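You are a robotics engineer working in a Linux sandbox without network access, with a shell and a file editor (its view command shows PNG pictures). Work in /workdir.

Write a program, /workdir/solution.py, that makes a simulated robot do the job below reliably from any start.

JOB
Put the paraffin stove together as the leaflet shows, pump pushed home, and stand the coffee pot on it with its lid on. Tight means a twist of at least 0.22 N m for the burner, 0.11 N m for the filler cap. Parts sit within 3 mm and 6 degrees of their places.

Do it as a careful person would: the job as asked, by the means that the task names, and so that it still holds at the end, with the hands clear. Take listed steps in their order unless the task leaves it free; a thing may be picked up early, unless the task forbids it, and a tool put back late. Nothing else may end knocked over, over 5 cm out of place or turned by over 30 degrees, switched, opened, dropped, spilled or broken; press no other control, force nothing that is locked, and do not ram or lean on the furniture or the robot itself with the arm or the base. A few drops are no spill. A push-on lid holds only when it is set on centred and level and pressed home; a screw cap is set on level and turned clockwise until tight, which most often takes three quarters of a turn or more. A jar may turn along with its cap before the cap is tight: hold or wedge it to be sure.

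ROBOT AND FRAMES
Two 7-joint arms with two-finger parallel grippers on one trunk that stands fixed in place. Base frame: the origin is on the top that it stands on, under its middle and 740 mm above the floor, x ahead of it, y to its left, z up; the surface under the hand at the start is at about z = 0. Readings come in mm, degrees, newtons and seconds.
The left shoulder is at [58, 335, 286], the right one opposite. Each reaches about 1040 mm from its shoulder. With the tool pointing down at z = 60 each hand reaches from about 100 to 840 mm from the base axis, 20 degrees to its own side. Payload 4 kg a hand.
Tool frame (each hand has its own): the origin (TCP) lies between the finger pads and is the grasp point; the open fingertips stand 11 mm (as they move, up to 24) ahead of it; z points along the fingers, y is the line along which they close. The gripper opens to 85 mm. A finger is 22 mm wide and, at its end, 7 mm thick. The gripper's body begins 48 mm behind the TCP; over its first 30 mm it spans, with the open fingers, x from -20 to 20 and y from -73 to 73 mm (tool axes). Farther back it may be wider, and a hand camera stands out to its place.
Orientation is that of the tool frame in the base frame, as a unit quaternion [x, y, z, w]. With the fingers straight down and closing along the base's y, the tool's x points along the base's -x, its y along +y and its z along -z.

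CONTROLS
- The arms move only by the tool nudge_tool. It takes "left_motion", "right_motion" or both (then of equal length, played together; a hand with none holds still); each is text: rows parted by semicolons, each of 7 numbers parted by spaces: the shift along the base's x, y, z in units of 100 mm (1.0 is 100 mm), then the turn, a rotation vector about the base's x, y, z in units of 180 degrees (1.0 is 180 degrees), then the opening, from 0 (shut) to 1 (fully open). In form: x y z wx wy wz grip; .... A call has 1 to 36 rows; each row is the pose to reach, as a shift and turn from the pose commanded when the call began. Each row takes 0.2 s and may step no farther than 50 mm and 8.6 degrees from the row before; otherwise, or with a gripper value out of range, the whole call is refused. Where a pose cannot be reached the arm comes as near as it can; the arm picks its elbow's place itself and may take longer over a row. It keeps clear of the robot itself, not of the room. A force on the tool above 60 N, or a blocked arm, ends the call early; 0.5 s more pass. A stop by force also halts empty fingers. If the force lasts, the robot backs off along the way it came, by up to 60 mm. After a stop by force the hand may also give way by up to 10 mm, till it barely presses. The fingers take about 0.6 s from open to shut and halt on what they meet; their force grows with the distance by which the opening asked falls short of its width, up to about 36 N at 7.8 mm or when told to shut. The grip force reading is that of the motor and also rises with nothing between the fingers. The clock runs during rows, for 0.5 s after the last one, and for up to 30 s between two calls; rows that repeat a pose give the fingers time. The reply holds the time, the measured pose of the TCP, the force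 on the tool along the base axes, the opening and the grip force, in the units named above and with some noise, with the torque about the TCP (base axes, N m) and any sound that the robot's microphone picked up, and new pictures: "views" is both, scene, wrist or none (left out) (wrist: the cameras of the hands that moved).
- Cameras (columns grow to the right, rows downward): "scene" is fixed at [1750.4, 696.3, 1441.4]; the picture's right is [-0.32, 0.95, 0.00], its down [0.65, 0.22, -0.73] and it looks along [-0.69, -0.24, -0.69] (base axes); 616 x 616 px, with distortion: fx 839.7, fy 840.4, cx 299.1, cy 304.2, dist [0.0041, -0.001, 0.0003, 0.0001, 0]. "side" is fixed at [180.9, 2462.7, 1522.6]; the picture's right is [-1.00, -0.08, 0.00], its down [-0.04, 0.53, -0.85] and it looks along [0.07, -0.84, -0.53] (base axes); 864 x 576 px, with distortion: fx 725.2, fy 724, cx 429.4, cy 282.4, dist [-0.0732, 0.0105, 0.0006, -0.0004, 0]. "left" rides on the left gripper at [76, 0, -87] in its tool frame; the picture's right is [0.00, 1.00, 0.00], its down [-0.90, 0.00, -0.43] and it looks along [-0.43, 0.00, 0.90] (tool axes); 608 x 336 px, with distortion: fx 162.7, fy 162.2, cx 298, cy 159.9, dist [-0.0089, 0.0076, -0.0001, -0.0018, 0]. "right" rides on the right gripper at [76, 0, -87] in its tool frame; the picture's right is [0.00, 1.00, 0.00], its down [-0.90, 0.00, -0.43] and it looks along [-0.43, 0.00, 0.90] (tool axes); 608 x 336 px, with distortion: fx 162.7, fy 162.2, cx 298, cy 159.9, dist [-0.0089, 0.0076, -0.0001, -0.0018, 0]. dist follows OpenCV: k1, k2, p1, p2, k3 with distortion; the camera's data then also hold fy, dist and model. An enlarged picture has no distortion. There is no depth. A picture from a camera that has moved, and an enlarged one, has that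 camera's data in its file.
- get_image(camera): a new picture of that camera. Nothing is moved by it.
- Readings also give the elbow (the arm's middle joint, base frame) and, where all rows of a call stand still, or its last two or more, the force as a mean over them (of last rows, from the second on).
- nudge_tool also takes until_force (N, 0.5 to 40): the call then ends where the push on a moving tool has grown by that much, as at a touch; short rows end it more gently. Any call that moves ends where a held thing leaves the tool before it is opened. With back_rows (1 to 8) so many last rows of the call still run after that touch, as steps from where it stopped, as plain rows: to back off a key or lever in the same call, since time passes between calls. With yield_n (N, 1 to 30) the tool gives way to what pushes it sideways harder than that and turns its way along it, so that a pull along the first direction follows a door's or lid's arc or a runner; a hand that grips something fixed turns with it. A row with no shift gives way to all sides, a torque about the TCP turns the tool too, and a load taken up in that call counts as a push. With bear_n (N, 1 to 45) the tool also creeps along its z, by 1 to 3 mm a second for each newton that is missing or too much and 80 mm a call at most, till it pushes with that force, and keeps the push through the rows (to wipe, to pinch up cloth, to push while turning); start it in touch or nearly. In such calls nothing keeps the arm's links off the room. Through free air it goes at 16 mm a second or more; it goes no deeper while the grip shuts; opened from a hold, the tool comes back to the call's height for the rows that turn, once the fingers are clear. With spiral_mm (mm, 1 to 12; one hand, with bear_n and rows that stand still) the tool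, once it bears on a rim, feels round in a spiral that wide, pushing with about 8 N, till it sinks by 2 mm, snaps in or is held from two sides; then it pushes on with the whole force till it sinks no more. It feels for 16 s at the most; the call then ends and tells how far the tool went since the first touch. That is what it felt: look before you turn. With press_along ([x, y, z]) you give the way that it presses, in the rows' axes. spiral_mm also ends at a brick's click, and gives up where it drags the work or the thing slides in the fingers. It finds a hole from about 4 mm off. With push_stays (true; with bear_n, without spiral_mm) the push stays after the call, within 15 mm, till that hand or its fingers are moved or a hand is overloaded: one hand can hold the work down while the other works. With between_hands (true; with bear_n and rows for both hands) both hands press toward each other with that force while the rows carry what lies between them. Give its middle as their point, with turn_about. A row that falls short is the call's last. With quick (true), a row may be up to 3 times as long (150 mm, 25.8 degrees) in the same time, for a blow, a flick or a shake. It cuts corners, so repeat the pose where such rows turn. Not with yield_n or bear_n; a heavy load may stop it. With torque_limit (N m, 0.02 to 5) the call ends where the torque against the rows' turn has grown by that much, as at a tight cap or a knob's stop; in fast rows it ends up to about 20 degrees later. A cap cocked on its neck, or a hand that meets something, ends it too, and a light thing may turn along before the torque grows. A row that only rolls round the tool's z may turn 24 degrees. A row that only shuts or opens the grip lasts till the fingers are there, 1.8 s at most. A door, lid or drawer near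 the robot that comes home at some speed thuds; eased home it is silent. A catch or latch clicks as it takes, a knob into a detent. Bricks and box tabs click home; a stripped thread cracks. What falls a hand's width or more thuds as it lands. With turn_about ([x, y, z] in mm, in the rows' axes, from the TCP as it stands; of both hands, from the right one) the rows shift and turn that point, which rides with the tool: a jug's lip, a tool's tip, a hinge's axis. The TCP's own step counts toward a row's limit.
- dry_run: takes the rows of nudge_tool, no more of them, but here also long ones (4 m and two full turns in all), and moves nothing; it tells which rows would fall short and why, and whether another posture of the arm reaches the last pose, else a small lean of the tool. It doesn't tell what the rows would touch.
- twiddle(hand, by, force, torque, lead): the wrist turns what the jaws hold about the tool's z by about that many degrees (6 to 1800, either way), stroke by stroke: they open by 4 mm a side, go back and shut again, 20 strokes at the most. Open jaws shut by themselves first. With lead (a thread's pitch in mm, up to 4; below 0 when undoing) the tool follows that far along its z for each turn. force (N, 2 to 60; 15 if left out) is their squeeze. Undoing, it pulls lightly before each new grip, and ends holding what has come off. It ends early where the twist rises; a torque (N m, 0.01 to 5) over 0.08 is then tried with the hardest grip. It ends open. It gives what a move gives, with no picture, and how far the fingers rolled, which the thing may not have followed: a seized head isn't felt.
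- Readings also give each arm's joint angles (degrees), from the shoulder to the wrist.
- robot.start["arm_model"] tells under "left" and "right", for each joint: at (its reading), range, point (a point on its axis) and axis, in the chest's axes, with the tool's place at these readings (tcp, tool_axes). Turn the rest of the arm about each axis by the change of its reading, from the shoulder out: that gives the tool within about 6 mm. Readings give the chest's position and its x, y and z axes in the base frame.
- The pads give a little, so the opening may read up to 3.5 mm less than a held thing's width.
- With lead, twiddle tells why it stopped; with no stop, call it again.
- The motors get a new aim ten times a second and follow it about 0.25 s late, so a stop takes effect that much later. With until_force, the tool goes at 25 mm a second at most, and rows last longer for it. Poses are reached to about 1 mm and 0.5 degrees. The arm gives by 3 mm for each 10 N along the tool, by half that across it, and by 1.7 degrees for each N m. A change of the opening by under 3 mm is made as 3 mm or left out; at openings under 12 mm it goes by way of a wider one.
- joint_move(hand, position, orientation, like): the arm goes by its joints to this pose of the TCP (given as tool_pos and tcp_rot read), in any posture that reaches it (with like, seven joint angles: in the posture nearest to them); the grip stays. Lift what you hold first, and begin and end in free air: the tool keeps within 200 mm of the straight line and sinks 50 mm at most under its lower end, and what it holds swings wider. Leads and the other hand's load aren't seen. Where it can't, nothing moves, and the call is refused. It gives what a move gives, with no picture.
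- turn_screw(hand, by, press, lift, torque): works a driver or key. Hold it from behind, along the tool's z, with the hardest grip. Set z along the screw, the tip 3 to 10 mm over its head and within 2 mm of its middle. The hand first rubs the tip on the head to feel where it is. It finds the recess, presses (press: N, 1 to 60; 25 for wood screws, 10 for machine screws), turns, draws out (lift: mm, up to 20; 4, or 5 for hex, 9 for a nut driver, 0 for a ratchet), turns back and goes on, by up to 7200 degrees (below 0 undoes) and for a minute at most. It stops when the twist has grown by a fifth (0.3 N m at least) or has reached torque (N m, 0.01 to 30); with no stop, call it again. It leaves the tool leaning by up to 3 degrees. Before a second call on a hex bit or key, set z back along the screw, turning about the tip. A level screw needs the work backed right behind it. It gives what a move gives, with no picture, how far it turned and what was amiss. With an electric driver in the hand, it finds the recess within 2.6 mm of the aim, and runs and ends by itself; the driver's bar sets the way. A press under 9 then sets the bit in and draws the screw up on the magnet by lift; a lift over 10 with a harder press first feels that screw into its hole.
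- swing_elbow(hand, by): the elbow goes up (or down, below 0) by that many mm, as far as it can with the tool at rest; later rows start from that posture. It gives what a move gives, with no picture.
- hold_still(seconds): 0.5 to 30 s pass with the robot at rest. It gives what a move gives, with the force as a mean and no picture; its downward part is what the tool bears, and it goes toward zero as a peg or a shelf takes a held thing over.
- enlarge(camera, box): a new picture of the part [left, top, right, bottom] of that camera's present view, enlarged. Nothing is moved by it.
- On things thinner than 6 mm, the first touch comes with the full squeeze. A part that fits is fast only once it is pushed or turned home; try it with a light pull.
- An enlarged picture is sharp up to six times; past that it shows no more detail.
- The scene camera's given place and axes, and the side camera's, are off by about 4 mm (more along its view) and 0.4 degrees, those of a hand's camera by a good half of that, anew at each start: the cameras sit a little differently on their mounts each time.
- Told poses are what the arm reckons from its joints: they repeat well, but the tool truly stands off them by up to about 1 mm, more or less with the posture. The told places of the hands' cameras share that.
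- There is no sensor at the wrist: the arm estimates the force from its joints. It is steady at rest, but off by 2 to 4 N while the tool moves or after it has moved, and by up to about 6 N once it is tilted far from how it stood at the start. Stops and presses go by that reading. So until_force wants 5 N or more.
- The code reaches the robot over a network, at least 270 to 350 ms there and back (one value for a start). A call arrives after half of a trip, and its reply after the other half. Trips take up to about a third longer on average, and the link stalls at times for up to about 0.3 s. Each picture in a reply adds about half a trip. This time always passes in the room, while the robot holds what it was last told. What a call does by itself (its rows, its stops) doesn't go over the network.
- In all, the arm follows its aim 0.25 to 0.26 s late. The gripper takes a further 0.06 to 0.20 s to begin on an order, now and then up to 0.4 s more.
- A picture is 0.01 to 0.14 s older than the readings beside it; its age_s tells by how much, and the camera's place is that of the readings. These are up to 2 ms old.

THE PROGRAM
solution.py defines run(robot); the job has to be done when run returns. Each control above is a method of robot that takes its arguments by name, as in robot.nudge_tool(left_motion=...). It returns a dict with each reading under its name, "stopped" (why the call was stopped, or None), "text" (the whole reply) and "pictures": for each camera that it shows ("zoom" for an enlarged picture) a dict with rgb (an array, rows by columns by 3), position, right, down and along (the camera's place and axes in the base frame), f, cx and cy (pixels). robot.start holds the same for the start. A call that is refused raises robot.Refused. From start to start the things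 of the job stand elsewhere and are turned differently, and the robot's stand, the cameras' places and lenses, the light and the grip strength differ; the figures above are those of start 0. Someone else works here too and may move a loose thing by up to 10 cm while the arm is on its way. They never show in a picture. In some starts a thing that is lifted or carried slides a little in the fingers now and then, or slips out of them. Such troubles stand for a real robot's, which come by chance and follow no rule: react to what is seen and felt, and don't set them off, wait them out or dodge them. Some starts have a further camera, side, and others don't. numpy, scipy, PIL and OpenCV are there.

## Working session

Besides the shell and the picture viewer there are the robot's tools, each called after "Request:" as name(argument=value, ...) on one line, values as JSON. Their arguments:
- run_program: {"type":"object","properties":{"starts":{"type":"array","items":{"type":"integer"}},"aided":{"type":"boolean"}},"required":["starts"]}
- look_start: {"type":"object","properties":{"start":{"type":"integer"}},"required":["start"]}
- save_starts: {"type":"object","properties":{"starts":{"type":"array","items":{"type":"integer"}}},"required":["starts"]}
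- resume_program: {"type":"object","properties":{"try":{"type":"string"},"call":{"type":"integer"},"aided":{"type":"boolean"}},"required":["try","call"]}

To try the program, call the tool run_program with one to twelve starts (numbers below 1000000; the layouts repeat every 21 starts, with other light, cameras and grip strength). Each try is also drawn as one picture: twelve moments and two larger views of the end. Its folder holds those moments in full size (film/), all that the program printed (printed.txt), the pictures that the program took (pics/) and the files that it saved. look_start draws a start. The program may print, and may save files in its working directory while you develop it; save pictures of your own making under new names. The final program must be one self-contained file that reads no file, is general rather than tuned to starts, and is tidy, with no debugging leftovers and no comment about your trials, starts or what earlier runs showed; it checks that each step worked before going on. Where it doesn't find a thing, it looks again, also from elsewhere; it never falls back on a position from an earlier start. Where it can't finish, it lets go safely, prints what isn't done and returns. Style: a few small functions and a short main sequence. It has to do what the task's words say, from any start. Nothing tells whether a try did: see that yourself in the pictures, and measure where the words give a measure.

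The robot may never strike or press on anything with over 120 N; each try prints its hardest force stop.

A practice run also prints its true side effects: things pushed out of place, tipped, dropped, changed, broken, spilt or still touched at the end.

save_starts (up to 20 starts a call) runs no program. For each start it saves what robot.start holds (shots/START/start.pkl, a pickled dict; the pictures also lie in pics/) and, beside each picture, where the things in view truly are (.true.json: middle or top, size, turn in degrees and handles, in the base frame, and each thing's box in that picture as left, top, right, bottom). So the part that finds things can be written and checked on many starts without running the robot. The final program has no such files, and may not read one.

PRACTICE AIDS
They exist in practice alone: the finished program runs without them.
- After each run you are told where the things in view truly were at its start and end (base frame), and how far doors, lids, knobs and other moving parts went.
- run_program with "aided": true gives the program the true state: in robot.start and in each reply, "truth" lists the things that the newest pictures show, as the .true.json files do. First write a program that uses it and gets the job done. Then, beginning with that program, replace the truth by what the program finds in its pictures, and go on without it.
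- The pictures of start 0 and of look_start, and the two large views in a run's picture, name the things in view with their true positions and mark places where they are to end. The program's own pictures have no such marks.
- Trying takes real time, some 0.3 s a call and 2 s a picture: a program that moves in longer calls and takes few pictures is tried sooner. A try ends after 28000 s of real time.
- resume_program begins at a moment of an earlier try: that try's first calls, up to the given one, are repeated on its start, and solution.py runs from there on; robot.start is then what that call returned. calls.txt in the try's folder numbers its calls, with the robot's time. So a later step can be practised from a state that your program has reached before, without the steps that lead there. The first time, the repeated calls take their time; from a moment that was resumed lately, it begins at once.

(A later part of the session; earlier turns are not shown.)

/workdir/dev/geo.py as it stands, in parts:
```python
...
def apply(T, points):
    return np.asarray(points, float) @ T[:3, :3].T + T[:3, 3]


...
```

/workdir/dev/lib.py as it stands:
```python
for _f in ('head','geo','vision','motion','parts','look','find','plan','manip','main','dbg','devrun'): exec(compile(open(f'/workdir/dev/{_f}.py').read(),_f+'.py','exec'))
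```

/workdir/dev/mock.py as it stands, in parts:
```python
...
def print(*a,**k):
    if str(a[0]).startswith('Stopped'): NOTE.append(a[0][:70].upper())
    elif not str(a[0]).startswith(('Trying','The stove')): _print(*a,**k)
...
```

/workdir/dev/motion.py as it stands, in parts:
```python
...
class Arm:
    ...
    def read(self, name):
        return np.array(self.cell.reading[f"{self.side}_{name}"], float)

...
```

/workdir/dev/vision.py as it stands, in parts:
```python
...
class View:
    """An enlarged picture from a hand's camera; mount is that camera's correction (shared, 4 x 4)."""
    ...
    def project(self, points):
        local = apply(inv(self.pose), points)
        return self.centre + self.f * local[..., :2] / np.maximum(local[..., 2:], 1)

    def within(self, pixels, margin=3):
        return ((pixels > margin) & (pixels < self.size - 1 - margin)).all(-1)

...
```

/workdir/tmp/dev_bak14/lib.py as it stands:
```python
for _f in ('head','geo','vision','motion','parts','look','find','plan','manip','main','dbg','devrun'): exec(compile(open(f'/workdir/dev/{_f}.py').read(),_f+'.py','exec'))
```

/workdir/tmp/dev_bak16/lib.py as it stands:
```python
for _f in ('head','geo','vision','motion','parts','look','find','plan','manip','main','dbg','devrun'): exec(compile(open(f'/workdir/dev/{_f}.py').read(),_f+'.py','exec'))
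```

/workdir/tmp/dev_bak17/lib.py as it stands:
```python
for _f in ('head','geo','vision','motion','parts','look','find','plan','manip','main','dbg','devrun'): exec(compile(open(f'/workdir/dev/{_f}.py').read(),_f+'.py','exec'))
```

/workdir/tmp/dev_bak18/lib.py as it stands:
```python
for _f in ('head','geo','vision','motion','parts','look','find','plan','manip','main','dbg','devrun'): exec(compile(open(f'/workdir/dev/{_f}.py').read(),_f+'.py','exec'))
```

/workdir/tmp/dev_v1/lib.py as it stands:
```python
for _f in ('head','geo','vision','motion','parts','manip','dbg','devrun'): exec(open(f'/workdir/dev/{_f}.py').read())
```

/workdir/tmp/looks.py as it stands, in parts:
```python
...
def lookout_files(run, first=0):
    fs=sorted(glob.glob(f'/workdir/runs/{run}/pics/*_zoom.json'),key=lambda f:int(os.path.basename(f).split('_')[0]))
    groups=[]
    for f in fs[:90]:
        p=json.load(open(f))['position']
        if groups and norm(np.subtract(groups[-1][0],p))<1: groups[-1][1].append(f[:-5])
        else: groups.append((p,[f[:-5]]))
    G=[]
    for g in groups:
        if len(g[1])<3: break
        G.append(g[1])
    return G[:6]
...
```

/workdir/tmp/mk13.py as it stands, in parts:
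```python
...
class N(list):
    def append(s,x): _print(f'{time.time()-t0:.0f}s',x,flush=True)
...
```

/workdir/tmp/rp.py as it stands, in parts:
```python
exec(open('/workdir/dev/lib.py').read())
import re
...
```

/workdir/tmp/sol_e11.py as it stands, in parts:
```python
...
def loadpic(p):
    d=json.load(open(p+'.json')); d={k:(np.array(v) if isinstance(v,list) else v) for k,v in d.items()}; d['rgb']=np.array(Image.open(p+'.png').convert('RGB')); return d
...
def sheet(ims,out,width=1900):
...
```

```bash
cd /workdir; cat > tmp/m041.py <<'E'
import numpy as np
# burner xy, tank yaw, pump, cup, small, large, legs, ring, pot(+yaw), lid, filler
D={400:((281,82),-1,(355,81),(282,81),(281,82),(281,82),[(313,26,-61),(217,83,179),(314,137,59)],(282,82),(281,82,-1),(281,82),(257,36)),
401:((476,181),0,(550,181),(476,181),(475,181),(476,181),[(508,125,-60),(411,180,-180),(508,236,60)],(475,181),(476,181,0),(477,182),(452,135)),
402:((420,120),0,(495,120),(420,119),(420,120),(420,120),[(452,64,-60),(356,120,-180),(452,176,60)],(420,121),(419,121,1),(419,121),(396,74)),
403:((419,-39),1,(495,-39),(420,-40),(419,-39),(419,-39),[(453,-95,-59),(355,-40,-179),(451,16,61)],(420,-39),(421,-39,0),(421,-40),(396,-86)),
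404:((370,170),-142,(311,123),(370,170),None,(370,170),[(310,194,158),(421,210,38),(379,106,-82)],(369,170),(370,170,-142),(371,171),(360,221)),
405:((429,143),144,(368,188),(429,143),(429,143),(429,143),[(436,207,84),(481,105,-36),(370,118,-156)],(428,143),(428,144,144),(429,144),(475,166)),
406:((378,36),-1,(453,34),(378,35),(378,36),(378,36),[(409,-21,-61),(314,37,179),(411,91,59)],(379,36),(378,37,-2),(378,38),(353,-10)),
407:((160,81),-45,(212,28),(160,80),(160,80),(160,80),[(143,18,-105),(115,126,135),(222,97,15)],(160,80),(160,81,-45),(160,81),(110,65)),
408:((449,-32),-16,(522,-53),(449,-32),(449,-31),(449,-31),[(465,-94,-76),(387,-14,164),(495,13,44)],(449,-32),(450,-32,-16),(449,-32),(413,-69)),
409:((408,106),-85,(415,31),(408,106),(408,106),(408,105),[(355,69,-145),(403,170,95),(467,79,-25)],(408,107),(408,106,-85),(408,105),(360,126)),
410:((315,0),-111,(289,-70),(315,0),(315,0),(315,0),[(251,-11,-170),(337,60,70),(355,-50,-50)],(314,1),(315,0,-110),(315,1),(280,38))}
n=np.linalg.norm
for s,(b,yaw,pump,cup,sm,lg,legs,ring,pot,lid,fil) in D.items():
    b=np.array(b,float); d=lambda p:n(np.array(p[:2])-b)
    print(s,f'pump r {d(pump):.1f} cup {d(cup):.1f} small {d(sm) if sm else np.nan:.1f} large {d(lg):.1f} legs r',[round(d(l),1) for l in legs],f'ring {d(ring):.1f} pot {d(pot):.1f} (to ring {n(np.subtract(pot[:2],ring)):.1f}) yaw {pot[2]-yaw} lid {n(np.subtract(lid,pot[:2])):.1f} filler r {d(fil):.1f}')
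E
python3 tmp/m041.py; ls runs/041_start404 runs/041_start404/film
```

```text
400 pump r 74.0 cup 1.4 small 0.0 large 0.0 legs r [np.float64(64.5), np.float64(64.0), np.float64(64.1)] ring 1.0 pot 0.0 (to ring 1.0) yaw 0 lid 0.0 filler r 51.9
401 pump r 74.0 cup 0.0 small 1.0 large 0.0 legs r [np.float64(64.5), np.float64(65.0), np.float64(63.6)] ring 1.0 pot 0.0 (to ring 1.0) yaw 0 lid 1.4 filler r 51.9
402 pump r 75.0 cup 1.0 small 0.0 large 0.0 legs r [np.float64(64.5), np.float64(64.0), np.float64(64.5)] ring 1.0 pot 1.4 (to ring 1.0) yaw 1 lid 0.0 filler r 51.9
403 pump r 76.0 cup 1.4 small 0.0 large 0.0 legs r [np.float64(65.5), np.float64(64.0), np.float64(63.6)] ring 1.0 pot 2.0 (to ring 1.0) yaw -1 lid 1.0 filler r 52.3
404 pump r 75.4 cup 0.0 small nan large 0.0 legs r [np.float64(64.6), np.float64(64.8), np.float64(64.6)] ring 1.0 pot 0.0 (to ring 1.0) yaw 0 lid 1.4 filler r 52.0
405 pump r 75.8 cup 0.0 small 0.0 large 0.0 legs r [np.float64(64.4), np.float64(64.4), np.float64(64.1)] ring 1.0 pot 1.4 (to ring 1.0) yaw 0 lid 1.0 filler r 51.4
406 pump r 75.0 cup 1.0 small 0.0 large 0.0 legs r [np.float64(64.9), np.float64(64.0), np.float64(64.1)] ring 1.0 pot 1.0 (to ring 1.4) yaw -1 lid 1.0 filler r 52.4
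407 pump r 74.2 cup 1.0 small 1.0 large 1.0 legs r [np.float64(65.3), np.float64(63.6), np.float64(64.0)] ring 1.0 pot 0.0 (to ring 1.0) yaw 0 lid 0.0 filler r 52.5
408 pump r 76.0 cup 0.0 small 1.0 large 1.0 legs r [np.float64(64.0), np.float64(64.6), np.float64(64.4)] ring 0.0 pot 1.0 (to ring 1.0) yaw 0 lid 1.0 filler r 51.6
409 pump r 75.3 cup 0.0 small 0.0 large 1.0 legs r [np.float64(64.6), np.float64(64.2), np.float64(64.9)] ring 1.0 pot 0.0 (to ring 1.0) yaw 0 lid 1.0 filler r 52.0
410 pump r 74.7 cup 0.0 small 0.0 large 0.0 legs r [np.float64(64.9), np.float64(63.9), np.float64(64.0)] ring 1.4 pot 0.0 (to ring 1.4) yaw 1 lid 1.0 filler r 51.7
runs/041_start404:
calls.txt
film
film.png
pics
printed.txt
solution.py

runs/041_start404/film:
00_0s.png
01_41s.png
02_112s.png
03_187s.png
04_294s.png
05_460s.png
06_721s.png
07_993s.png
08_1304s.png
09_1524s.png
10_1781s.png
11_1981s.png
```

View /workdir/runs/041_start404/film.png

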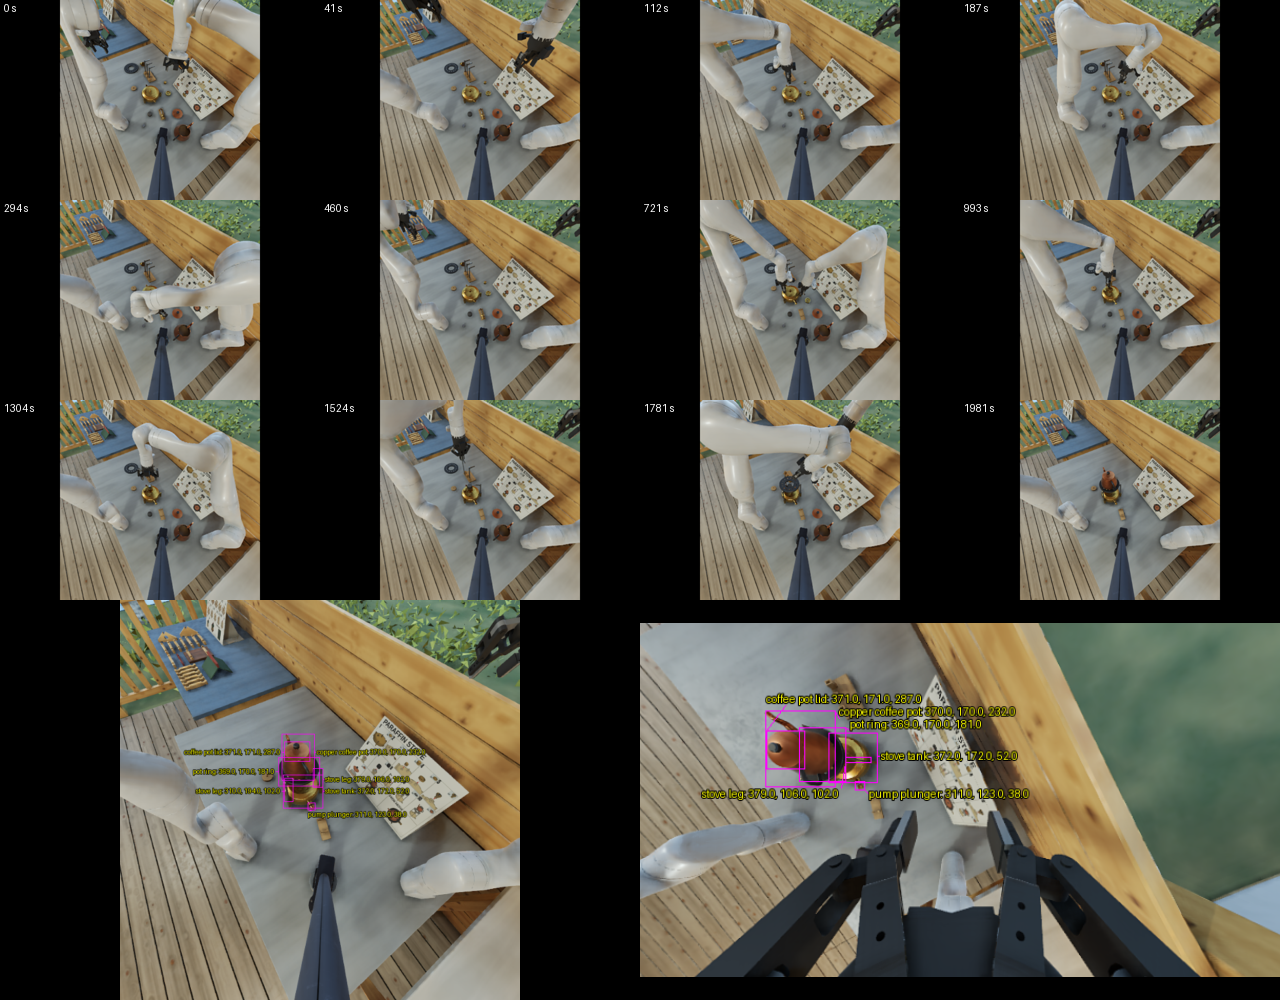

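```bash
cd /workdir; cat > tmp/w2.py <<'E'
import sys
exec(open('/workdir/dev/lib.py').read())
run,pt=sys.argv[1],np.array(sys.argv[2].split(','),float); lo,hi=int(sys.argv[3]),int(sys.argv[4]); ims=[]
for f in sorted(glob.glob(f'/workdir/runs/{run}/pics/*_zoom.json'),key=lambda f:int(os.path.basename(f).split('_')[0])):
    n=int(os.path.basename(f).split('_')[0])
    if not lo<=n<=hi: continue
    v=View(loadpic(f[:-5]),np.eye(4)); p=v.project(pt[None])[0]; d=apply(inv(v.pose),pt)[2]
    if v.within(p,0) and d>0 and v.f/d>2.2:
        r=int(45*v.f/d); M=np.float32([[1,0,r-p[0]],[0,1,r-p[1]]]); im=cv2.resize(cv2.warpAffine(v.rgb[:,:,::-1],M,(2*r,2*r)),(200,200),interpolation=cv2.INTER_CUBIC)
        cv2.putText(im,f'{n}',(3,14),0,.5,(0,255,255)); ims.append(im)
print(len(ims)); sheet(ims[:24],'/workdir/tmp/m3.png',1600)
E
awk '$2>1130 && $2<1400' runs/041_start404/calls.txt | sed -n '1p;$p'; python3 tmp/w2.py 041_start404 370,170,148 480 600
```

```text
431 1131.0 s twiddle
540 1393.7 s enlarge
20
```

View /workdir/tmp/m3.png

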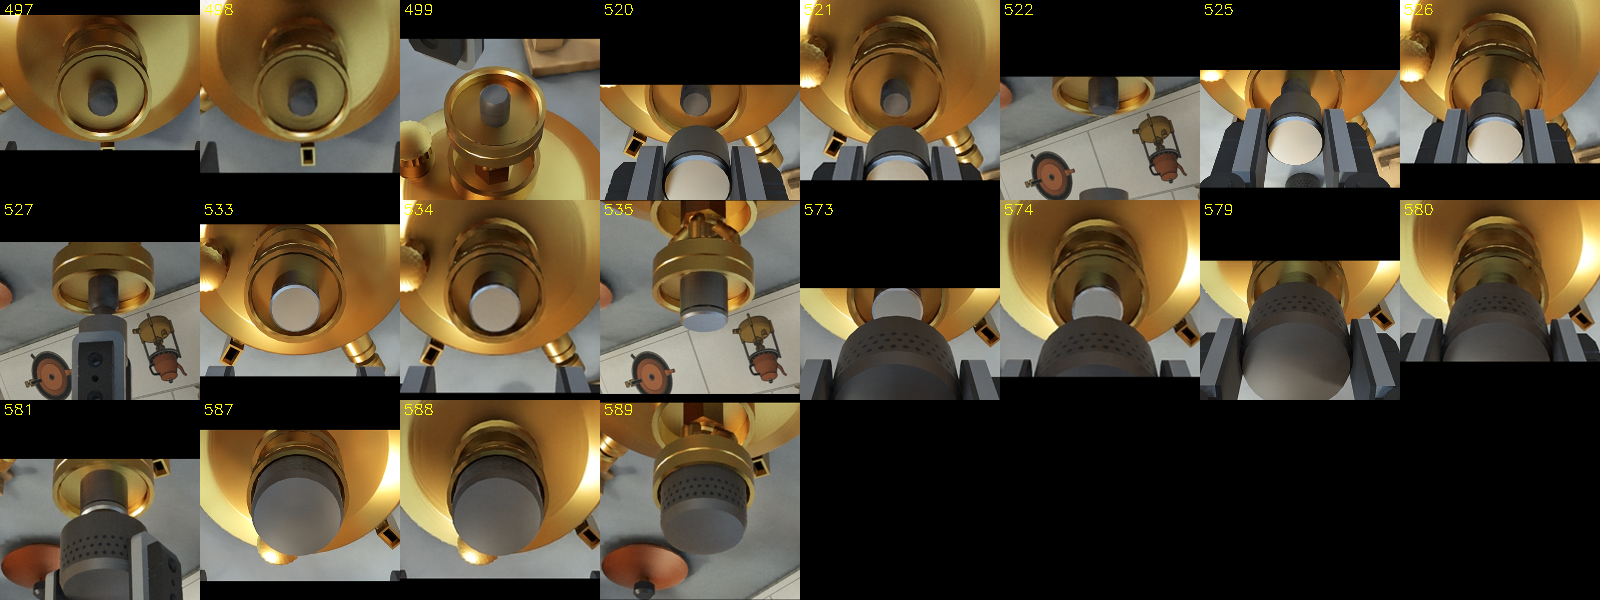

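```bash
cd /workdir; cmp solution.py tmp/solution_041.py && echo same
```

```text
same
```

Request:
run_program(starts=[411,412,413,414,415,416,417,418,419,420])

```text
start 411: the program ran to its end; ended at 2204 s after 874 calls; force stops 0; side effects: none; picture: runs/042_start411/film.png
truly, at the start (base frame, mm): stove tank middle [464.0, -3.0, 52.0], turned -98.0 degrees; pump plunger middle [684.0, -231.0, 20.0], turned 85.0 degrees; spirit cup middle [640.0, -121.0, 7.0], turned 157.0 degrees; small burner cap middle [445.0, -201.0, 10.0], turned -49.0 degrees; large burner cap middle [548.0, 147.0, 14.0], turned 110.0 degrees; stove leg middle [252.0, 76.0, 99.0], turned -70.0 degrees; stove leg middle [205.0, 59.0, 99.0], turned -70.0 degrees; stove leg middle [158.0, 41.0, 99.0], turned -70.0 degrees; pot ring middle [169.0, -161.0, 5.0], turned -82.0 degrees; copper coffee pot middle [960.0, -34.0, 46.0], turned 94.0 degrees; coffee pot lid middle [668.0, 59.0, 21.0], turned 121.0 degrees; filler cap middle [402.0, 270.0, 9.0], turned -135.0 degrees; burner middle [148.0, -175.0, 23.0], turned -77.0 degrees; burner peg middle [305.0, -105.0, 12.0], turned 0.0 degrees; leg stand middle [207.0, 53.0, 23.0], turned 20.0 degrees; stove leaflet middle [710.0, 325.0, 133.0], turned -2.0 degrees
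truly, at the end (base frame, mm): stove tank middle [464.0, -4.0, 52.0], turned -98.0 degrees; pump plunger middle [453.0, -80.0, 38.0], turned -8.0 degrees; spirit cup middle [464.0, -6.0, 97.0], turned -86.0 degrees; small burner cap middle [464.0, -6.0, 147.0], turned 62.0 degrees; large burner cap middle [464.0, -6.0, 151.0], turned -33.0 degrees; stove leg middle [404.0, -30.0, 102.0], turned -158.0 degrees; stove leg middle [473.0, 57.0, 102.0], turned 82.0 degrees; stove leg middle [515.0, -46.0, 102.0], turned -38.0 degrees; pot ring middle [465.0, -7.0, 181.0], turned -87.0 degrees; copper coffee pot middle [464.0, -7.0, 232.0], turned -99.0 degrees; coffee pot lid middle [464.0, -7.0, 287.0], turned 143.0 degrees; filler cap middle [422.0, 24.0, 87.0], turned 48.0 degrees; burner middle [464.0, -6.0, 122.0], turned 131.0 degrees
Trying again: the ring is not seen in the middle of its place.
Trying again: the pot is not seen in the middle of its place.
The stove is put together and the pot stands on it with its lid on.

start 412: the program ran to its end; ended at 2836 s after 1034 calls; force stops 0; side effects: none; picture: runs/042_start412/film.png
truly, at the start (base frame, mm): stove tank middle [553.0, -9.0, 52.0], turned -18.0 degrees; pump plunger middle [823.0, -10.0, 20.0], turned 113.0 degrees; spirit cup middle [662.0, -253.0, 7.0], turned -145.0 degrees; small burner cap middle [732.0, -72.0, 10.0], turned 142.0 degrees; large burner cap middle [465.0, 163.0, 14.0], turned -70.0 degrees; stove leg middle [382.0, 123.0, 99.0], turned -91.0 degrees; stove leg middle [332.0, 124.0, 99.0], turned -91.0 degrees; stove leg middle [282.0, 125.0, 99.0], turned -91.0 degrees; pot ring middle [215.0, -82.0, 5.0], turned -93.0 degrees; copper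 coffee pot middle [1002.0, -1.0, 46.0], turned 78.0 degrees; coffee pot lid middle [750.0, 105.0, 21.0], turned -6.0 degrees; filler cap middle [657.0, -179.0, 9.0], turned -165.0 degrees; burner middle [740.0, -167.0, 20.0], turned -4.0 degrees; leg stand middle [332.0, 118.0, 23.0], turned -1.0 degrees; burner peg middle [405.0, -105.0, 12.0], turned 0.0 degrees
truly, at the end (base frame, mm): stove tank middle [553.0, -9.0, 52.0], turned -18.0 degrees; pump plunger middle [626.0, -34.0, 38.0], turned -108.0 degrees; spirit cup middle [556.0, -10.0, 97.0], turned 137.0 degrees; small burner cap middle [556.0, -10.0, 147.0], turned 95.0 degrees; large burner cap middle [556.0, -10.0, 151.0], turned -47.0 degrees; stove leg middle [568.0, -73.0, 102.0], turned -78.0 degrees; stove leg middle [494.0, 9.0, 102.0], turned 162.0 degrees; stove leg middle [604.0, 32.0, 102.0], turned 42.0 degrees; pot ring middle [555.0, -10.0, 181.0], turned -51.0 degrees; copper coffee pot middle [991.0, -133.0, 46.0], turned 95.0 degrees; coffee pot lid middle [750.0, 105.0, 21.0], turned -6.0 degrees; filler cap middle [518.0, -46.0, 87.0], turned 166.0 degrees; burner middle [556.0, -10.0, 122.0], turned 74.0 degrees
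Trying again: the right hand missed the pot.
Trying again: the right hand missed the pot.
Trying again: the pot is not where it was.
Trying again: the right hand missed the pot.
Trying again: the right hand missed the pot.
Trying again: neither hand can take the pot to its place.
Trying again: neither hand can take the pot to its place.
Trying again: the ring is not seen in the middle of its place.
Trying again: neither hand can take the pot to its place.
Trying again: neither hand can take the pot to its place.
Trying again: neither hand can take the pot to its place.
Trying again: neither hand can take the pot to its place.
Trying again: neither hand can take the pot to its place.
Trying again: neither hand can take the pot to its place.
Trying again: neither hand can take the pot to its place.
Trying again: neither hand can take the pot to its place.
Stopped: 15 tries failed. Not fitted: pot, lid.

start 413: the program ran to its end; ended at 2091 s after 841 calls; force stops 0; side effects: none; picture: runs/042_start413/film.png
truly, at the start (base frame, mm): stove tank middle [299.0, 153.0, 52.0], turned -91.0 degrees; pump plunger middle [184.0, -109.0, 20.0], turned -20.0 degrees; spirit cup middle [83.0, 149.0, 7.0], turned -29.0 degrees; small burner cap middle [436.0, 3.0, 10.0], turned 140.0 degrees; large burner cap middle [313.0, -41.0, 14.0], turned 22.0 degrees; stove leg middle [507.0, 209.0, 99.0], turned -158.0 degrees; stove leg middle [489.0, 255.0, 99.0], turned -158.0 degrees; stove leg middle [470.0, 302.0, 99.0], turned -158.0 degrees; pot ring middle [350.0, 550.0, 5.0], turned -13.0 degrees; copper coffee pot middle [257.0, -338.0, 46.0], turned -173.0 degrees; coffee pot lid middle [421.0, -112.0, 21.0], turned -101.0 degrees; filler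 cap middle [296.0, 335.0, 9.0], turned 80.0 degrees; burner middle [308.0, 586.0, 29.0], turned -49.0 degrees; stove leaflet middle [591.0, -169.0, 133.0], turned -89.0 degrees; leg stand middle [483.0, 253.0, 23.0], turned -68.0 degrees; pump rest middle [186.0, -108.0, 11.0], turned -111.0 degrees
truly, at the end (base frame, mm): stove tank middle [322.0, 198.0, 52.0], turned 134.0 degrees; pump plunger middle [267.0, 254.0, 38.0], turned -136.0 degrees; spirit cup middle [320.0, 200.0, 97.0], turned 106.0 degrees; small burner cap middle [320.0, 200.0, 147.0], turned 158.0 degrees; large burner cap middle [320.0, 200.0, 151.0], turned 1.0 degrees; stove leg middle [337.0, 262.0, 102.0], turned 74.0 degrees; stove leg middle [365.0, 154.0, 102.0], turned -46.0 degrees; stove leg middle [258.0, 185.0, 102.0], turned -166.0 degrees; pot ring middle [320.0, 200.0, 181.0], turned -11.0 degrees; copper coffee pot middle [320.0, 200.0, 232.0], turned 135.0 degrees; coffee pot lid middle [320.0, 200.0, 287.0], turned -116.0 degrees; filler cap middle [370.0, 215.0, 87.0], turned 128.0 degrees; burner middle [320.0, 200.0, 122.0], turned -2.0 degrees
Trying again: the large cap doesn't sit in its place.
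Trying again: the ring is not seen in the middle of its place.
The stove is put together and the pot stands on it with its lid on.

start 414: the program ran to its end; ended at 2586 s after 1046 calls; force stops 0; side effects: none; picture: runs/042_start414/film.png
truly, at the start (base frame, mm): stove tank middle [333.0, 310.0, 52.0], turned -95.0 degrees; pump plunger middle [273.0, 22.0, 20.0], turned -4.0 degrees; spirit cup middle [119.0, 198.0, 7.0], turned 103.0 degrees; small burner cap middle [260.0, 116.0, 10.0], turned -5.0 degrees; large burner cap middle [355.0, 79.0, 14.0], turned 75.0 degrees; stove leg middle [475.0, 469.0, 99.0], turned -179.0 degrees; stove leg middle [475.0, 519.0, 99.0], turned -179.0 degrees; stove leg middle [474.0, 569.0, 99.0], turned -179.0 degrees; pot ring middle [239.0, 634.0, 5.0], turned -83.0 degrees; copper coffee pot middle [425.0, -213.0, 46.0], turned 58.0 degrees; coffee pot lid middle [466.0, -14.0, 21.0], turned 136.0 degrees; filler cap middle [375.0, 453.0, 9.0], turned -9.0 degrees; burner middle [468.0, 395.0, 20.0], turned 151.0 degrees; pump rest middle [274.0, 23.0, 11.0], turned -95.0 degrees; leg stand middle [469.0, 519.0, 23.0], turned -89.0 degrees; stove leaflet middle [673.0, 119.0, 133.0], turned -93.0 degrees
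truly, at the end (base frame, mm): stove tank middle [383.0, 242.0, 52.0], turned -135.0 degrees; pump plunger middle [328.0, 188.0, 38.0], turned -45.0 degrees; spirit cup middle [382.0, 241.0, 97.0], turned -154.0 degrees; small burner cap middle [382.0, 240.0, 147.0], turned 45.0 degrees; large burner cap middle [381.0, 240.0, 151.0], turned -84.0 degrees; stove leg middle [319.0, 257.0, 102.0], turned 165.0 degrees; stove leg middle [427.0, 286.0, 102.0], turned 45.0 degrees; stove leg middle [398.0, 178.0, 102.0], turned -75.0 degrees; pot ring middle [383.0, 240.0, 181.0], turned -43.0 degrees; copper coffee pot middle [382.0, 241.0, 232.0], turned -135.0 degrees; coffee pot lid middle [381.0, 241.0, 287.0], turned 46.0 degrees; filler cap middle [366.0, 290.0, 87.0], turned -41.0 degrees; burner middle [381.0, 240.0, 122.0], turned 37.0 degrees
Trying again: the burner slipped out of the fingers.
Trying again: the burner slipped out of the fingers.
Trying again: the leg has slid in the fingers.
Trying again: the leg has slid in the fingers.
Trying again: the leg has slid in the fingers.
Trying again: the leg has slid in the fingers.
Trying again: the leg has slid in the fingers.
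Trying again: the ring slipped out of the fingers.
Trying again: the ring is not seen in the middle of its place.
The stove is put together and the pot stands on it with its lid on.

start 415: the program ran to its end; ended at 3183 s after 1276 calls; force stops 0; side effects: none; picture: runs/042_start415/film.png
truly, at the start (base frame, mm): stove tank middle [310.0, 184.0, 52.0], turned -96.0 degrees; pump plunger middle [228.0, -40.0, 20.0], turned -14.0 degrees; spirit cup middle [144.0, 113.0, 7.0], turned -143.0 degrees; small burner cap middle [433.0, 29.0, 10.0], turned -103.0 degrees; large burner cap middle [459.0, 101.0, 14.0], turned 16.0 degrees; stove leg middle [427.0, 352.0, 99.0], turned 179.0 degrees; stove leg middle [427.0, 402.0, 99.0], turned 179.0 degrees; stove leg middle [428.0, 452.0, 99.0], turned 179.0 degrees; pot ring middle [307.0, 653.0, 5.0], turned -126.0 degrees; copper coffee pot middle [283.0, -310.0, 46.0], turned 162.0 degrees; coffee pot lid middle [340.0, -49.0, 21.0], turned 165.0 degrees; filler cap middle [136.0, 241.0, 9.0], turned -93.0 degrees; burner middle [329.0, 473.0, 20.0], turned -86.0 degrees; pump rest middle [229.0, -40.0, 11.0], turned -105.0 degrees; leg stand middle [421.0, 402.0, 23.0], turned -91.0 degrees; stove leaflet middle [665.0, -37.0, 133.0], turned -83.0 degrees
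truly, at the end (base frame, mm): stove tank middle [438.0, -184.0, 52.0], turned 89.0 degrees; pump plunger middle [439.0, -106.0, 38.0], turned 180.0 degrees; spirit cup middle [437.0, -181.0, 97.0], turned 142.0 degrees; small burner cap middle [438.0, -181.0, 147.0], turned -160.0 degrees; large burner cap middle [438.0, -181.0, 151.0], turned -152.0 degrees; stove leg middle [494.0, -150.0, 102.0], turned 29.0 degrees; stove leg middle [436.0, -245.0, 102.0], turned -91.0 degrees; stove leg middle [382.0, -148.0, 102.0], turned 149.0 degrees; pot ring middle [438.0, -182.0, 181.0], turned -52.0 degrees; copper coffee pot middle [438.0, -182.0, 232.0], turned 89.0 degrees; coffee pot lid middle [438.0, -183.0, 287.0], turned -61.0 degrees; filler cap middle [483.0, -206.0, 87.0], turned -74.0 degrees; burner middle [438.0, -181.0, 122.0], turned 41.0 degrees
Trying again: the filler cap slipped out of the fingers.
Trying again: the filler cap is not where it was.
Trying again: the leg slipped out of the fingers.
Trying again: the leg didn't go in.
Trying again: the leg didn't go in.
Trying again: the leg didn't go in.
Trying again: the leg didn't go in.
Trying again: the leg didn't go in.
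Trying again: the leg didn't go in.
Trying again: the leg didn't go in.
Trying again: the ring slipped out of the fingers.
The stove is put together and the pot stands on it with its lid on.

start 416: the program ran to its end; ended at 1953 s after 759 calls; force stops 0; side effects: none; picture: runs/042_start416/film.png
truly, at the start (base frame, mm): stove tank middle [171.0, -87.0, 52.0], turned -179.0 degrees; pump plunger middle [175.0, -265.0, 20.0], turned -6.0 degrees; spirit cup middle [443.0, -84.0, 7.0], turned -35.0 degrees; small burner cap middle [443.0, -321.0, 10.0], turned -91.0 degrees; large burner cap middle [271.0, -272.0, 14.0], turned -142.0 degrees; stove leg middle [346.0, 62.0, 99.0], turned 147.0 degrees; stove leg middle [373.0, 104.0, 99.0], turned 147.0 degrees; stove leg middle [400.0, 146.0, 99.0], turned 147.0 degrees; pot ring middle [286.0, 324.0, 5.0], turned 106.0 degrees; copper coffee pot middle [346.0, -520.0, 46.0], turned 124.0 degrees; coffee pot lid middle [392.0, -210.0, 21.0], turned 153.0 degrees; filler cap middle [205.0, 159.0, 9.0], turned 144.0 degrees; burner middle [412.0, -37.0, 20.0], turned -97.0 degrees; stove leaflet middle [618.0, -320.0, 133.0], turned -91.0 degrees; leg stand middle [368.0, 107.0, 23.0], turned -123.0 degrees; pump rest middle [177.0, -264.0, 11.0], turned -97.0 degrees
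truly, at the end (base frame, mm): stove tank middle [218.0, -55.0, 52.0], turned -45.0 degrees; pump plunger middle [272.0, -110.0, 38.0], turned 45.0 degrees; spirit cup middle [220.0, -57.0, 97.0], turned -155.0 degrees; small burner cap middle [220.0, -56.0, 147.0], turned -83.0 degrees; large burner cap middle [220.0, -57.0, 151.0], turned -122.0 degrees; stove leg middle [203.0, -119.0, 102.0], turned -105.0 degrees; stove leg middle [175.0, -11.0, 102.0], turned 135.0 degrees; stove leg middle [282.0, -41.0, 102.0], turned 15.0 degrees; pot ring middle [221.0, -56.0, 181.0], turned 107.0 degrees; copper coffee pot middle [221.0, -56.0, 232.0], turned -45.0 degrees; coffee pot lid middle [221.0, -55.0, 287.0], turned 119.0 degrees; filler cap middle [170.0, -72.0, 87.0], turned 129.0 degrees; burner middle [220.0, -57.0, 122.0], turned 14.0 degrees
The stove is put together and the pot stands on it with its lid on.

start 417: the program ran to its end; ended at 2101 s after 845 calls; force stops 0; side effects: none; picture: runs/042_start417/film.png
truly, at the start (base frame, mm): stove tank middle [348.0, 294.0, 52.0], turned 126.0 degrees; pump plunger middle [641.0, 348.0, 20.0], turned 123.0 degrees; spirit cup middle [759.0, 158.0, 7.0], turned 92.0 degrees; small burner cap middle [531.0, 224.0, 10.0], turned -53.0 degrees; large burner cap middle [450.0, 407.0, 14.0], turned 55.0 degrees; stove leg middle [198.0, 170.0, 99.0], turned -83.0 degrees; stove leg middle [148.0, 164.0, 99.0], turned -83.0 degrees; stove leg middle [99.0, 159.0, 99.0], turned -83.0 degrees; pot ring middle [232.0, -140.0, 5.0], turned 11.0 degrees; copper coffee pot middle [751.0, 596.0, 46.0], turned -88.0 degrees; coffee pot lid middle [505.0, 547.0, 21.0], turned 45.0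 degrees; filler cap middle [273.0, 126.0, 9.0], turned 42.0 degrees; burner middle [439.0, -12.0, 20.0], turned 24.0 degrees; stove leaflet middle [336.0, 649.0, 133.0], turned 50.0 degrees; burner peg middle [361.0, 71.0, 12.0], turned 45.0 degrees; leg stand middle [149.0, 159.0, 23.0], turned 7.0 degrees
truly, at the end (base frame, mm): stove tank middle [577.0, 56.0, 52.0], turned 46.0 degrees; pump plunger middle [631.0, 112.0, 38.0], turned 136.0 degrees; spirit cup middle [579.0, 57.0, 97.0], turned 48.0 degrees; small burner cap middle [579.0, 58.0, 147.0], turned -125.0 degrees; large burner cap middle [579.0, 58.0, 151.0], turned 177.0 degrees; stove leg middle [642.0, 42.0, 102.0], turned -14.0 degrees; stove leg middle [535.0, 12.0, 102.0], turned -134.0 degrees; stove leg middle [562.0, 120.0, 102.0], turned 106.0 degrees; pot ring middle [581.0, 59.0, 181.0], turned -50.0 degrees; copper coffee pot middle [579.0, 59.0, 232.0], turned 45.0 degrees; coffee pot lid middle [579.0, 59.0, 287.0], turned 120.0 degrees; filler cap middle [595.0, 9.0, 87.0], turned 164.0 degrees; burner middle [579.0, 58.0, 122.0], turned 71.0 degrees
Trying again: the small cap is not where it was.
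The stove is put together and the pot stands on it with its lid on.

start 418: the program ran to its end; ended at 2127 s after 865 calls; force stops 0; side effects: none; picture: runs/042_start418/film.png
truly, at the start (base frame, mm): stove tank middle [316.0, 2.0, 52.0], turned -110.0 degrees; pump plunger middle [221.0, -217.0, 20.0], turned 28.0 degrees; spirit cup middle [504.0, -102.0, 7.0], turned -24.0 degrees; small burner cap middle [432.0, -290.0, 10.0], turned -36.0 degrees; large burner cap middle [512.0, 11.0, 14.0], turned -140.0 degrees; stove leg middle [510.0, 124.0, 99.0], turned 165.0 degrees; stove leg middle [523.0, 172.0, 99.0], turned 165.0 degrees; stove leg middle [535.0, 220.0, 99.0], turned 165.0 degrees; pot ring middle [411.0, 410.0, 5.0], turned -82.0 degrees; copper coffee pot middle [326.0, -483.0, 46.0], turned -106.0 degrees; coffee pot lid middle [388.0, -193.0, 21.0], turned 180.0 degrees; filler cap middle [282.0, 215.0, 9.0], turned -61.0 degrees; burner middle [398.0, 323.0, 25.0], turned -150.0 degrees; leg stand middle [517.0, 173.0, 23.0], turned -105.0 degrees; burner peg middle [245.0, 145.0, 12.0], turned -90.0 degrees; pump rest middle [221.0, -215.0, 11.0], turned -63.0 degrees
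truly, at the end (base frame, mm): stove tank middle [316.0, 5.0, 52.0], turned -110.0 degrees; pump plunger middle [289.0, -68.0, 38.0], turned -19.0 degrees; spirit cup middle [314.0, 2.0, 97.0], turned -149.0 degrees; small burner cap middle [314.0, 2.0, 147.0], turned 5.0 degrees; large burner cap middle [315.0, 2.0, 151.0], turned -176.0 degrees; stove leg middle [251.0, -9.0, 102.0], turned -170.0 degrees; stove leg middle [336.0, 63.0, 102.0], turned 70.0 degrees; stove leg middle [356.0, -47.0, 102.0], turned -50.0 degrees; pot ring middle [315.0, 3.0, 181.0], turned 28.0 degrees; copper coffee pot middle [316.0, 2.0, 232.0], turned -110.0 degrees; coffee pot lid middle [316.0, 3.0, 287.0], turned 175.0 degrees; filler cap middle [280.0, 40.0, 87.0], turned -23.0 degrees; burner middle [315.0, 2.0, 122.0], turned -127.0 degrees
Trying again: the filler cap is not where it was.
Trying again: the pot slipped out of the fingers.
The stove is put together and the pot stands on it with its lid on.

start 419: the program ran to its end; ended at 2603 s after 1030 calls; force stops 0; side effects: none; picture: runs/042_start419/film.png
truly, at the start (base frame, mm): stove tank middle [466.0, 280.0, 52.0], turned -61.0 degrees; pump plunger middle [611.0, 473.0, 20.0], turned 100.0 degrees; spirit cup middle [700.0, 144.0, 7.0], turned -87.0 degrees; small burner cap middle [505.0, 455.0, 10.0], turned -143.0 degrees; large burner cap middle [605.0, 191.0, 14.0], turned 143.0 degrees; stove leg middle [254.0, 99.0, 99.0], turned -75.0 degrees; stove leg middle [205.0, 86.0, 99.0], turned -75.0 degrees; stove leg middle [157.0, 73.0, 99.0], turned -75.0 degrees; pot ring middle [157.0, -140.0, 5.0], turned -138.0 degrees; copper coffee pot middle [765.0, 603.0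, 46.0], turned 10.0 degrees; coffee pot lid middle [440.0, 507.0, 21.0], turned 43.0 degrees; filler cap middle [411.0, 24.0, 9.0], turned 147.0 degrees; burner middle [384.0, -38.0, 20.0], turned 46.0 degrees; stove leaflet middle [333.0, 652.0, 133.0], turned 50.0 degrees; burner peg middle [361.0, 71.0, 12.0], turned 45.0 degrees; leg stand middle [207.0, 80.0, 23.0], turned 15.0 degrees
truly, at the end (base frame, mm): stove tank middle [537.0, 57.0, 52.0], turned 46.0 degrees; pump plunger middle [592.0, 113.0, 38.0], turned 140.0 degrees; spirit cup middle [540.0, 58.0, 97.0], turned 175.0 degrees; small burner cap middle [540.0, 59.0, 147.0], turned 169.0 degrees; large burner cap middle [539.0, 59.0, 151.0], turned -4.0 degrees; stove leg middle [602.0, 43.0, 102.0], turned -14.0 degrees; stove leg middle [494.0, 13.0, 102.0], turned -134.0 degrees; stove leg middle [522.0, 121.0, 102.0], turned 106.0 degrees; pot ring middle [540.0, 59.0, 181.0], turned 174.0 degrees; copper coffee pot middle [540.0, 59.0, 232.0], turned 46.0 degrees; coffee pot lid middle [540.0, 58.0, 287.0], turned 59.0 degrees; filler cap middle [555.0, 10.0, 87.0], turned -123.0 degrees; burner middle [539.0, 59.0, 122.0], turned -140.0 degrees
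Trying again: the tank slipped out of the fingers.
Trying again: the left hand was stopped on its way.
Trying again: the right hand didn't get where it should.
Trying again: the right hand didn't get where it should.
Trying again: the leg slipped out of the fingers.
Trying again: the leg slipped out of the fingers.
Trying again: the ring slipped out of the fingers.
Trying again: the ring slipped out of the fingers.
Trying again: the ring is not seen in the middle of its place.
Trying again: the ring is not seen in the middle of its place.
The stove is put together and the pot stands on it with its lid on.

start 420: the program ran to its end; ended at 2129 s after 859 calls; force stops 0; side effects: none; picture: runs/042_start420/film.png
truly, at the start (base frame, mm): stove tank middle [403.0, 166.0, 52.0], turned -133.0 degrees; pump plunger middle [76.0, 101.0, 20.0], turned -41.0 degrees; spirit cup middle [248.0, 300.0, 7.0], turned 10.0 degrees; small burner cap middle [189.0, 192.0, 10.0], turned 76.0 degrees; large burner cap middle [145.0, 245.0, 14.0], turned 88.0 degrees; stove leg middle [532.0, 258.0, 99.0], turned 131.0 degrees; stove leg middle [570.0, 290.0, 99.0], turned 131.0 degrees; stove leg middle [608.0, 323.0, 99.0], turned 131.0 degrees; pot ring middle [644.0, 503.0, 5.0], turned 38.0 degrees; copper coffee pot middle [80.0, -123.0, 46.0], turned 43.0 degrees; coffee pot lid middle [257.0, -14.0, 21.0], turned -116.0 degrees; filler cap middle [282.0, 452.0, 9.0], turned -176.0 degrees; burner middle [537.0, 418.0, 20.0], turned 13.0 degrees; stove leaflet middle [399.0, -204.0, 133.0], turned -139.0 degrees; burner peg middle [382.0, 389.0, 12.0], turned -135.0 degrees
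truly, at the end (base frame, mm): stove tank middle [404.0, 166.0, 52.0], turned -133.0 degrees; pump plunger middle [351.0, 110.0, 38.0], turned 137.0 degrees; spirit cup middle [402.0, 165.0, 97.0], turned 28.0 degrees; small burner cap middle [402.0, 165.0, 147.0], turned 71.0 degrees; large burner cap middle [402.0, 164.0, 151.0], turned -91.0 degrees; stove leg middle [339.0, 178.0, 102.0], turned 167.0 degrees; stove leg middle [445.0, 211.0, 102.0], turned 47.0 degrees; stove leg middle [420.0, 102.0, 102.0], turned -73.0 degrees; pot ring middle [401.0, 164.0, 181.0], turned -79.0 degrees; copper coffee pot middle [402.0, 164.0, 232.0], turned -133.0 degrees; coffee pot lid middle [402.0, 163.0, 287.0], turned -58.0 degrees; filler cap middle [385.0, 213.0, 87.0], turned 55.0 degrees; burner middle [402.0, 164.0, 122.0], turned 100.0 degrees
Trying again: the ring is not seen in the middle of its place.
The stove is put together and the pot stands on it with its lid on.
```

```bash
cd /workdir; cat > tmp/m042.py <<'E'
import numpy as np
D={411:((464,-6),-98,(453,-80),(464,-6),(464,-6),(464,-6),[(404,-30),(473,57),(515,-46)],(465,-7),(464,-7,-99),(464,-7),(422,24)),
413:((320,200),134,(267,254),(320,200),(320,200),(320,200),[(337,262),(365,154),(258,185)],(320,200),(320,200,135),(320,200),(370,215)),
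414:((381,240),-135,(328,188),(382,241),(382,240),(381,240),[(319,257),(427,286),(398,178)],(383,240),(382,241,-135),(381,241),(366,290)),
415:((438,-181),89,(439,-106),(437,-181),(438,-181),(438,-181),[(494,-150),(436,-245),(382,-148)],(438,-182),(438,-182,89),(438,-183),(483,-206)),
416:((220,-57),-45,(272,-110),(220,-57),(220,-56),(220,-57),[(203,-119),(175,-11),(282,-41)],(221,-56),(221,-56,-45),(221,-55),(170,-72)),
417:((579,58),46,(631,112),(579,57),(579,58),(579,58),[(642,42),(535,12),(562,120)],(581,59),(579,59,45),(579,59),(595,9)),
418:((315,2),-110,(289,-68),(314,2),(314,2),(315,2),[(251,-9),(336,63),(356,-47)],(315,3),(316,2,-110),(316,3),(280,40)),
419:((539,59),46,(592,113),(540,58),(540,59),(539,59),[(602,43),(494,13),(522,121)],(540,59),(540,59,46),(540,58),(555,10)),
420:((402,164),-133,(351,110),(402,165),(402,165),(402,164),[(339,178),(445,211),(420,102)],(401,164),(402,164,-133),(402,163),(385,213))}
n=np.linalg.norm
for s,(b,yaw,pump,cup,sm,lg,legs,ring,pot,lid,fil) in D.items():
    b=np.array(b,float); d=lambda p:float(n(np.array(p[:2])-b))
    print(s,f'pump r {d(pump):.1f} cup {d(cup):.1f} small {d(sm):.1f} large {d(lg):.1f} legs r',[round(d(l),1) for l in legs],f'ring {d(ring):.1f} pot {d(pot):.1f} (to ring {n(np.subtract(pot[:2],ring)):.1f}) yaw {pot[2]-yaw} lid {n(np.subtract(lid,pot[:2])):.1f} filler r {d(fil):.1f}')
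E
python3 tmp/m042.py; grep -n "^slide\|^plan pot" runs/038_start307/log.txt | cut -c1-160; ls runs/042_start412/film
```

```text
411 pump r 74.8 cup 0.0 small 0.0 large 0.0 legs r [64.6, 63.6, 64.8] ring 1.4 pot 1.0 (to ring 1.0) yaw -1 lid 0.0 filler r 51.6
413 pump r 75.7 cup 0.0 small 0.0 large 0.0 legs r [64.3, 64.4, 63.8] ring 0.0 pot 0.0 (to ring 0.0) yaw 1 lid 0.0 filler r 52.2
414 pump r 74.2 cup 1.4 small 1.0 large 0.0 legs r [64.3, 65.1, 64.3] ring 2.0 pot 1.4 (to ring 1.4) yaw 0 lid 1.0 filler r 52.2
415 pump r 75.0 cup 1.0 small 0.0 large 0.0 legs r [64.0, 64.0, 65.0] ring 1.0 pot 1.0 (to ring 0.0) yaw 0 lid 1.0 filler r 51.5
416 pump r 74.2 cup 0.0 small 1.0 large 0.0 legs r [64.3, 64.4, 64.0] ring 1.4 pot 1.4 (to ring 0.0) yaw 0 lid 1.0 filler r 52.2
417 pump r 75.0 cup 1.0 small 0.0 large 0.0 legs r [65.0, 63.7, 64.3] ring 2.2 pot 1.0 (to ring 2.0) yaw -1 lid 0.0 filler r 51.5
418 pump r 74.7 cup 1.0 small 1.0 large 0.0 legs r [64.9, 64.5, 63.9] ring 1.0 pot 1.0 (to ring 1.4) yaw 0 lid 1.0 filler r 51.7
419 pump r 75.7 cup 1.4 small 1.0 large 0.0 legs r [65.0, 64.4, 64.3] ring 1.0 pot 1.0 (to ring 0.0) yaw 0 lid 1.0 filler r 51.5
420 pump r 74.3 cup 1.0 small 1.0 large 0.0 legs r [64.5, 63.7, 64.6] ring 1.0 pot 0.0 (to ring 1.0) yaw 0 lid 1.0 filler r 51.9
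849:slide 53.5 right 13 [-113. -113.    0.] 42
870:slide 16.7 right 8.0 [-111.  -47.    0.] 36
890:slide 0.6 right 4.0 [-78.  16.   0.] 46
909:plan pot right 2.7 grasp 47 first 1.3 None
00_0s.png
01_50s.png
02_120s.png
03_229s.png
04_409s.png
05_678s.png
06_935s.png
07_1289s.png
08_1591s.png
09_1972s.png
10_2312s.png
11_2836s.png
```

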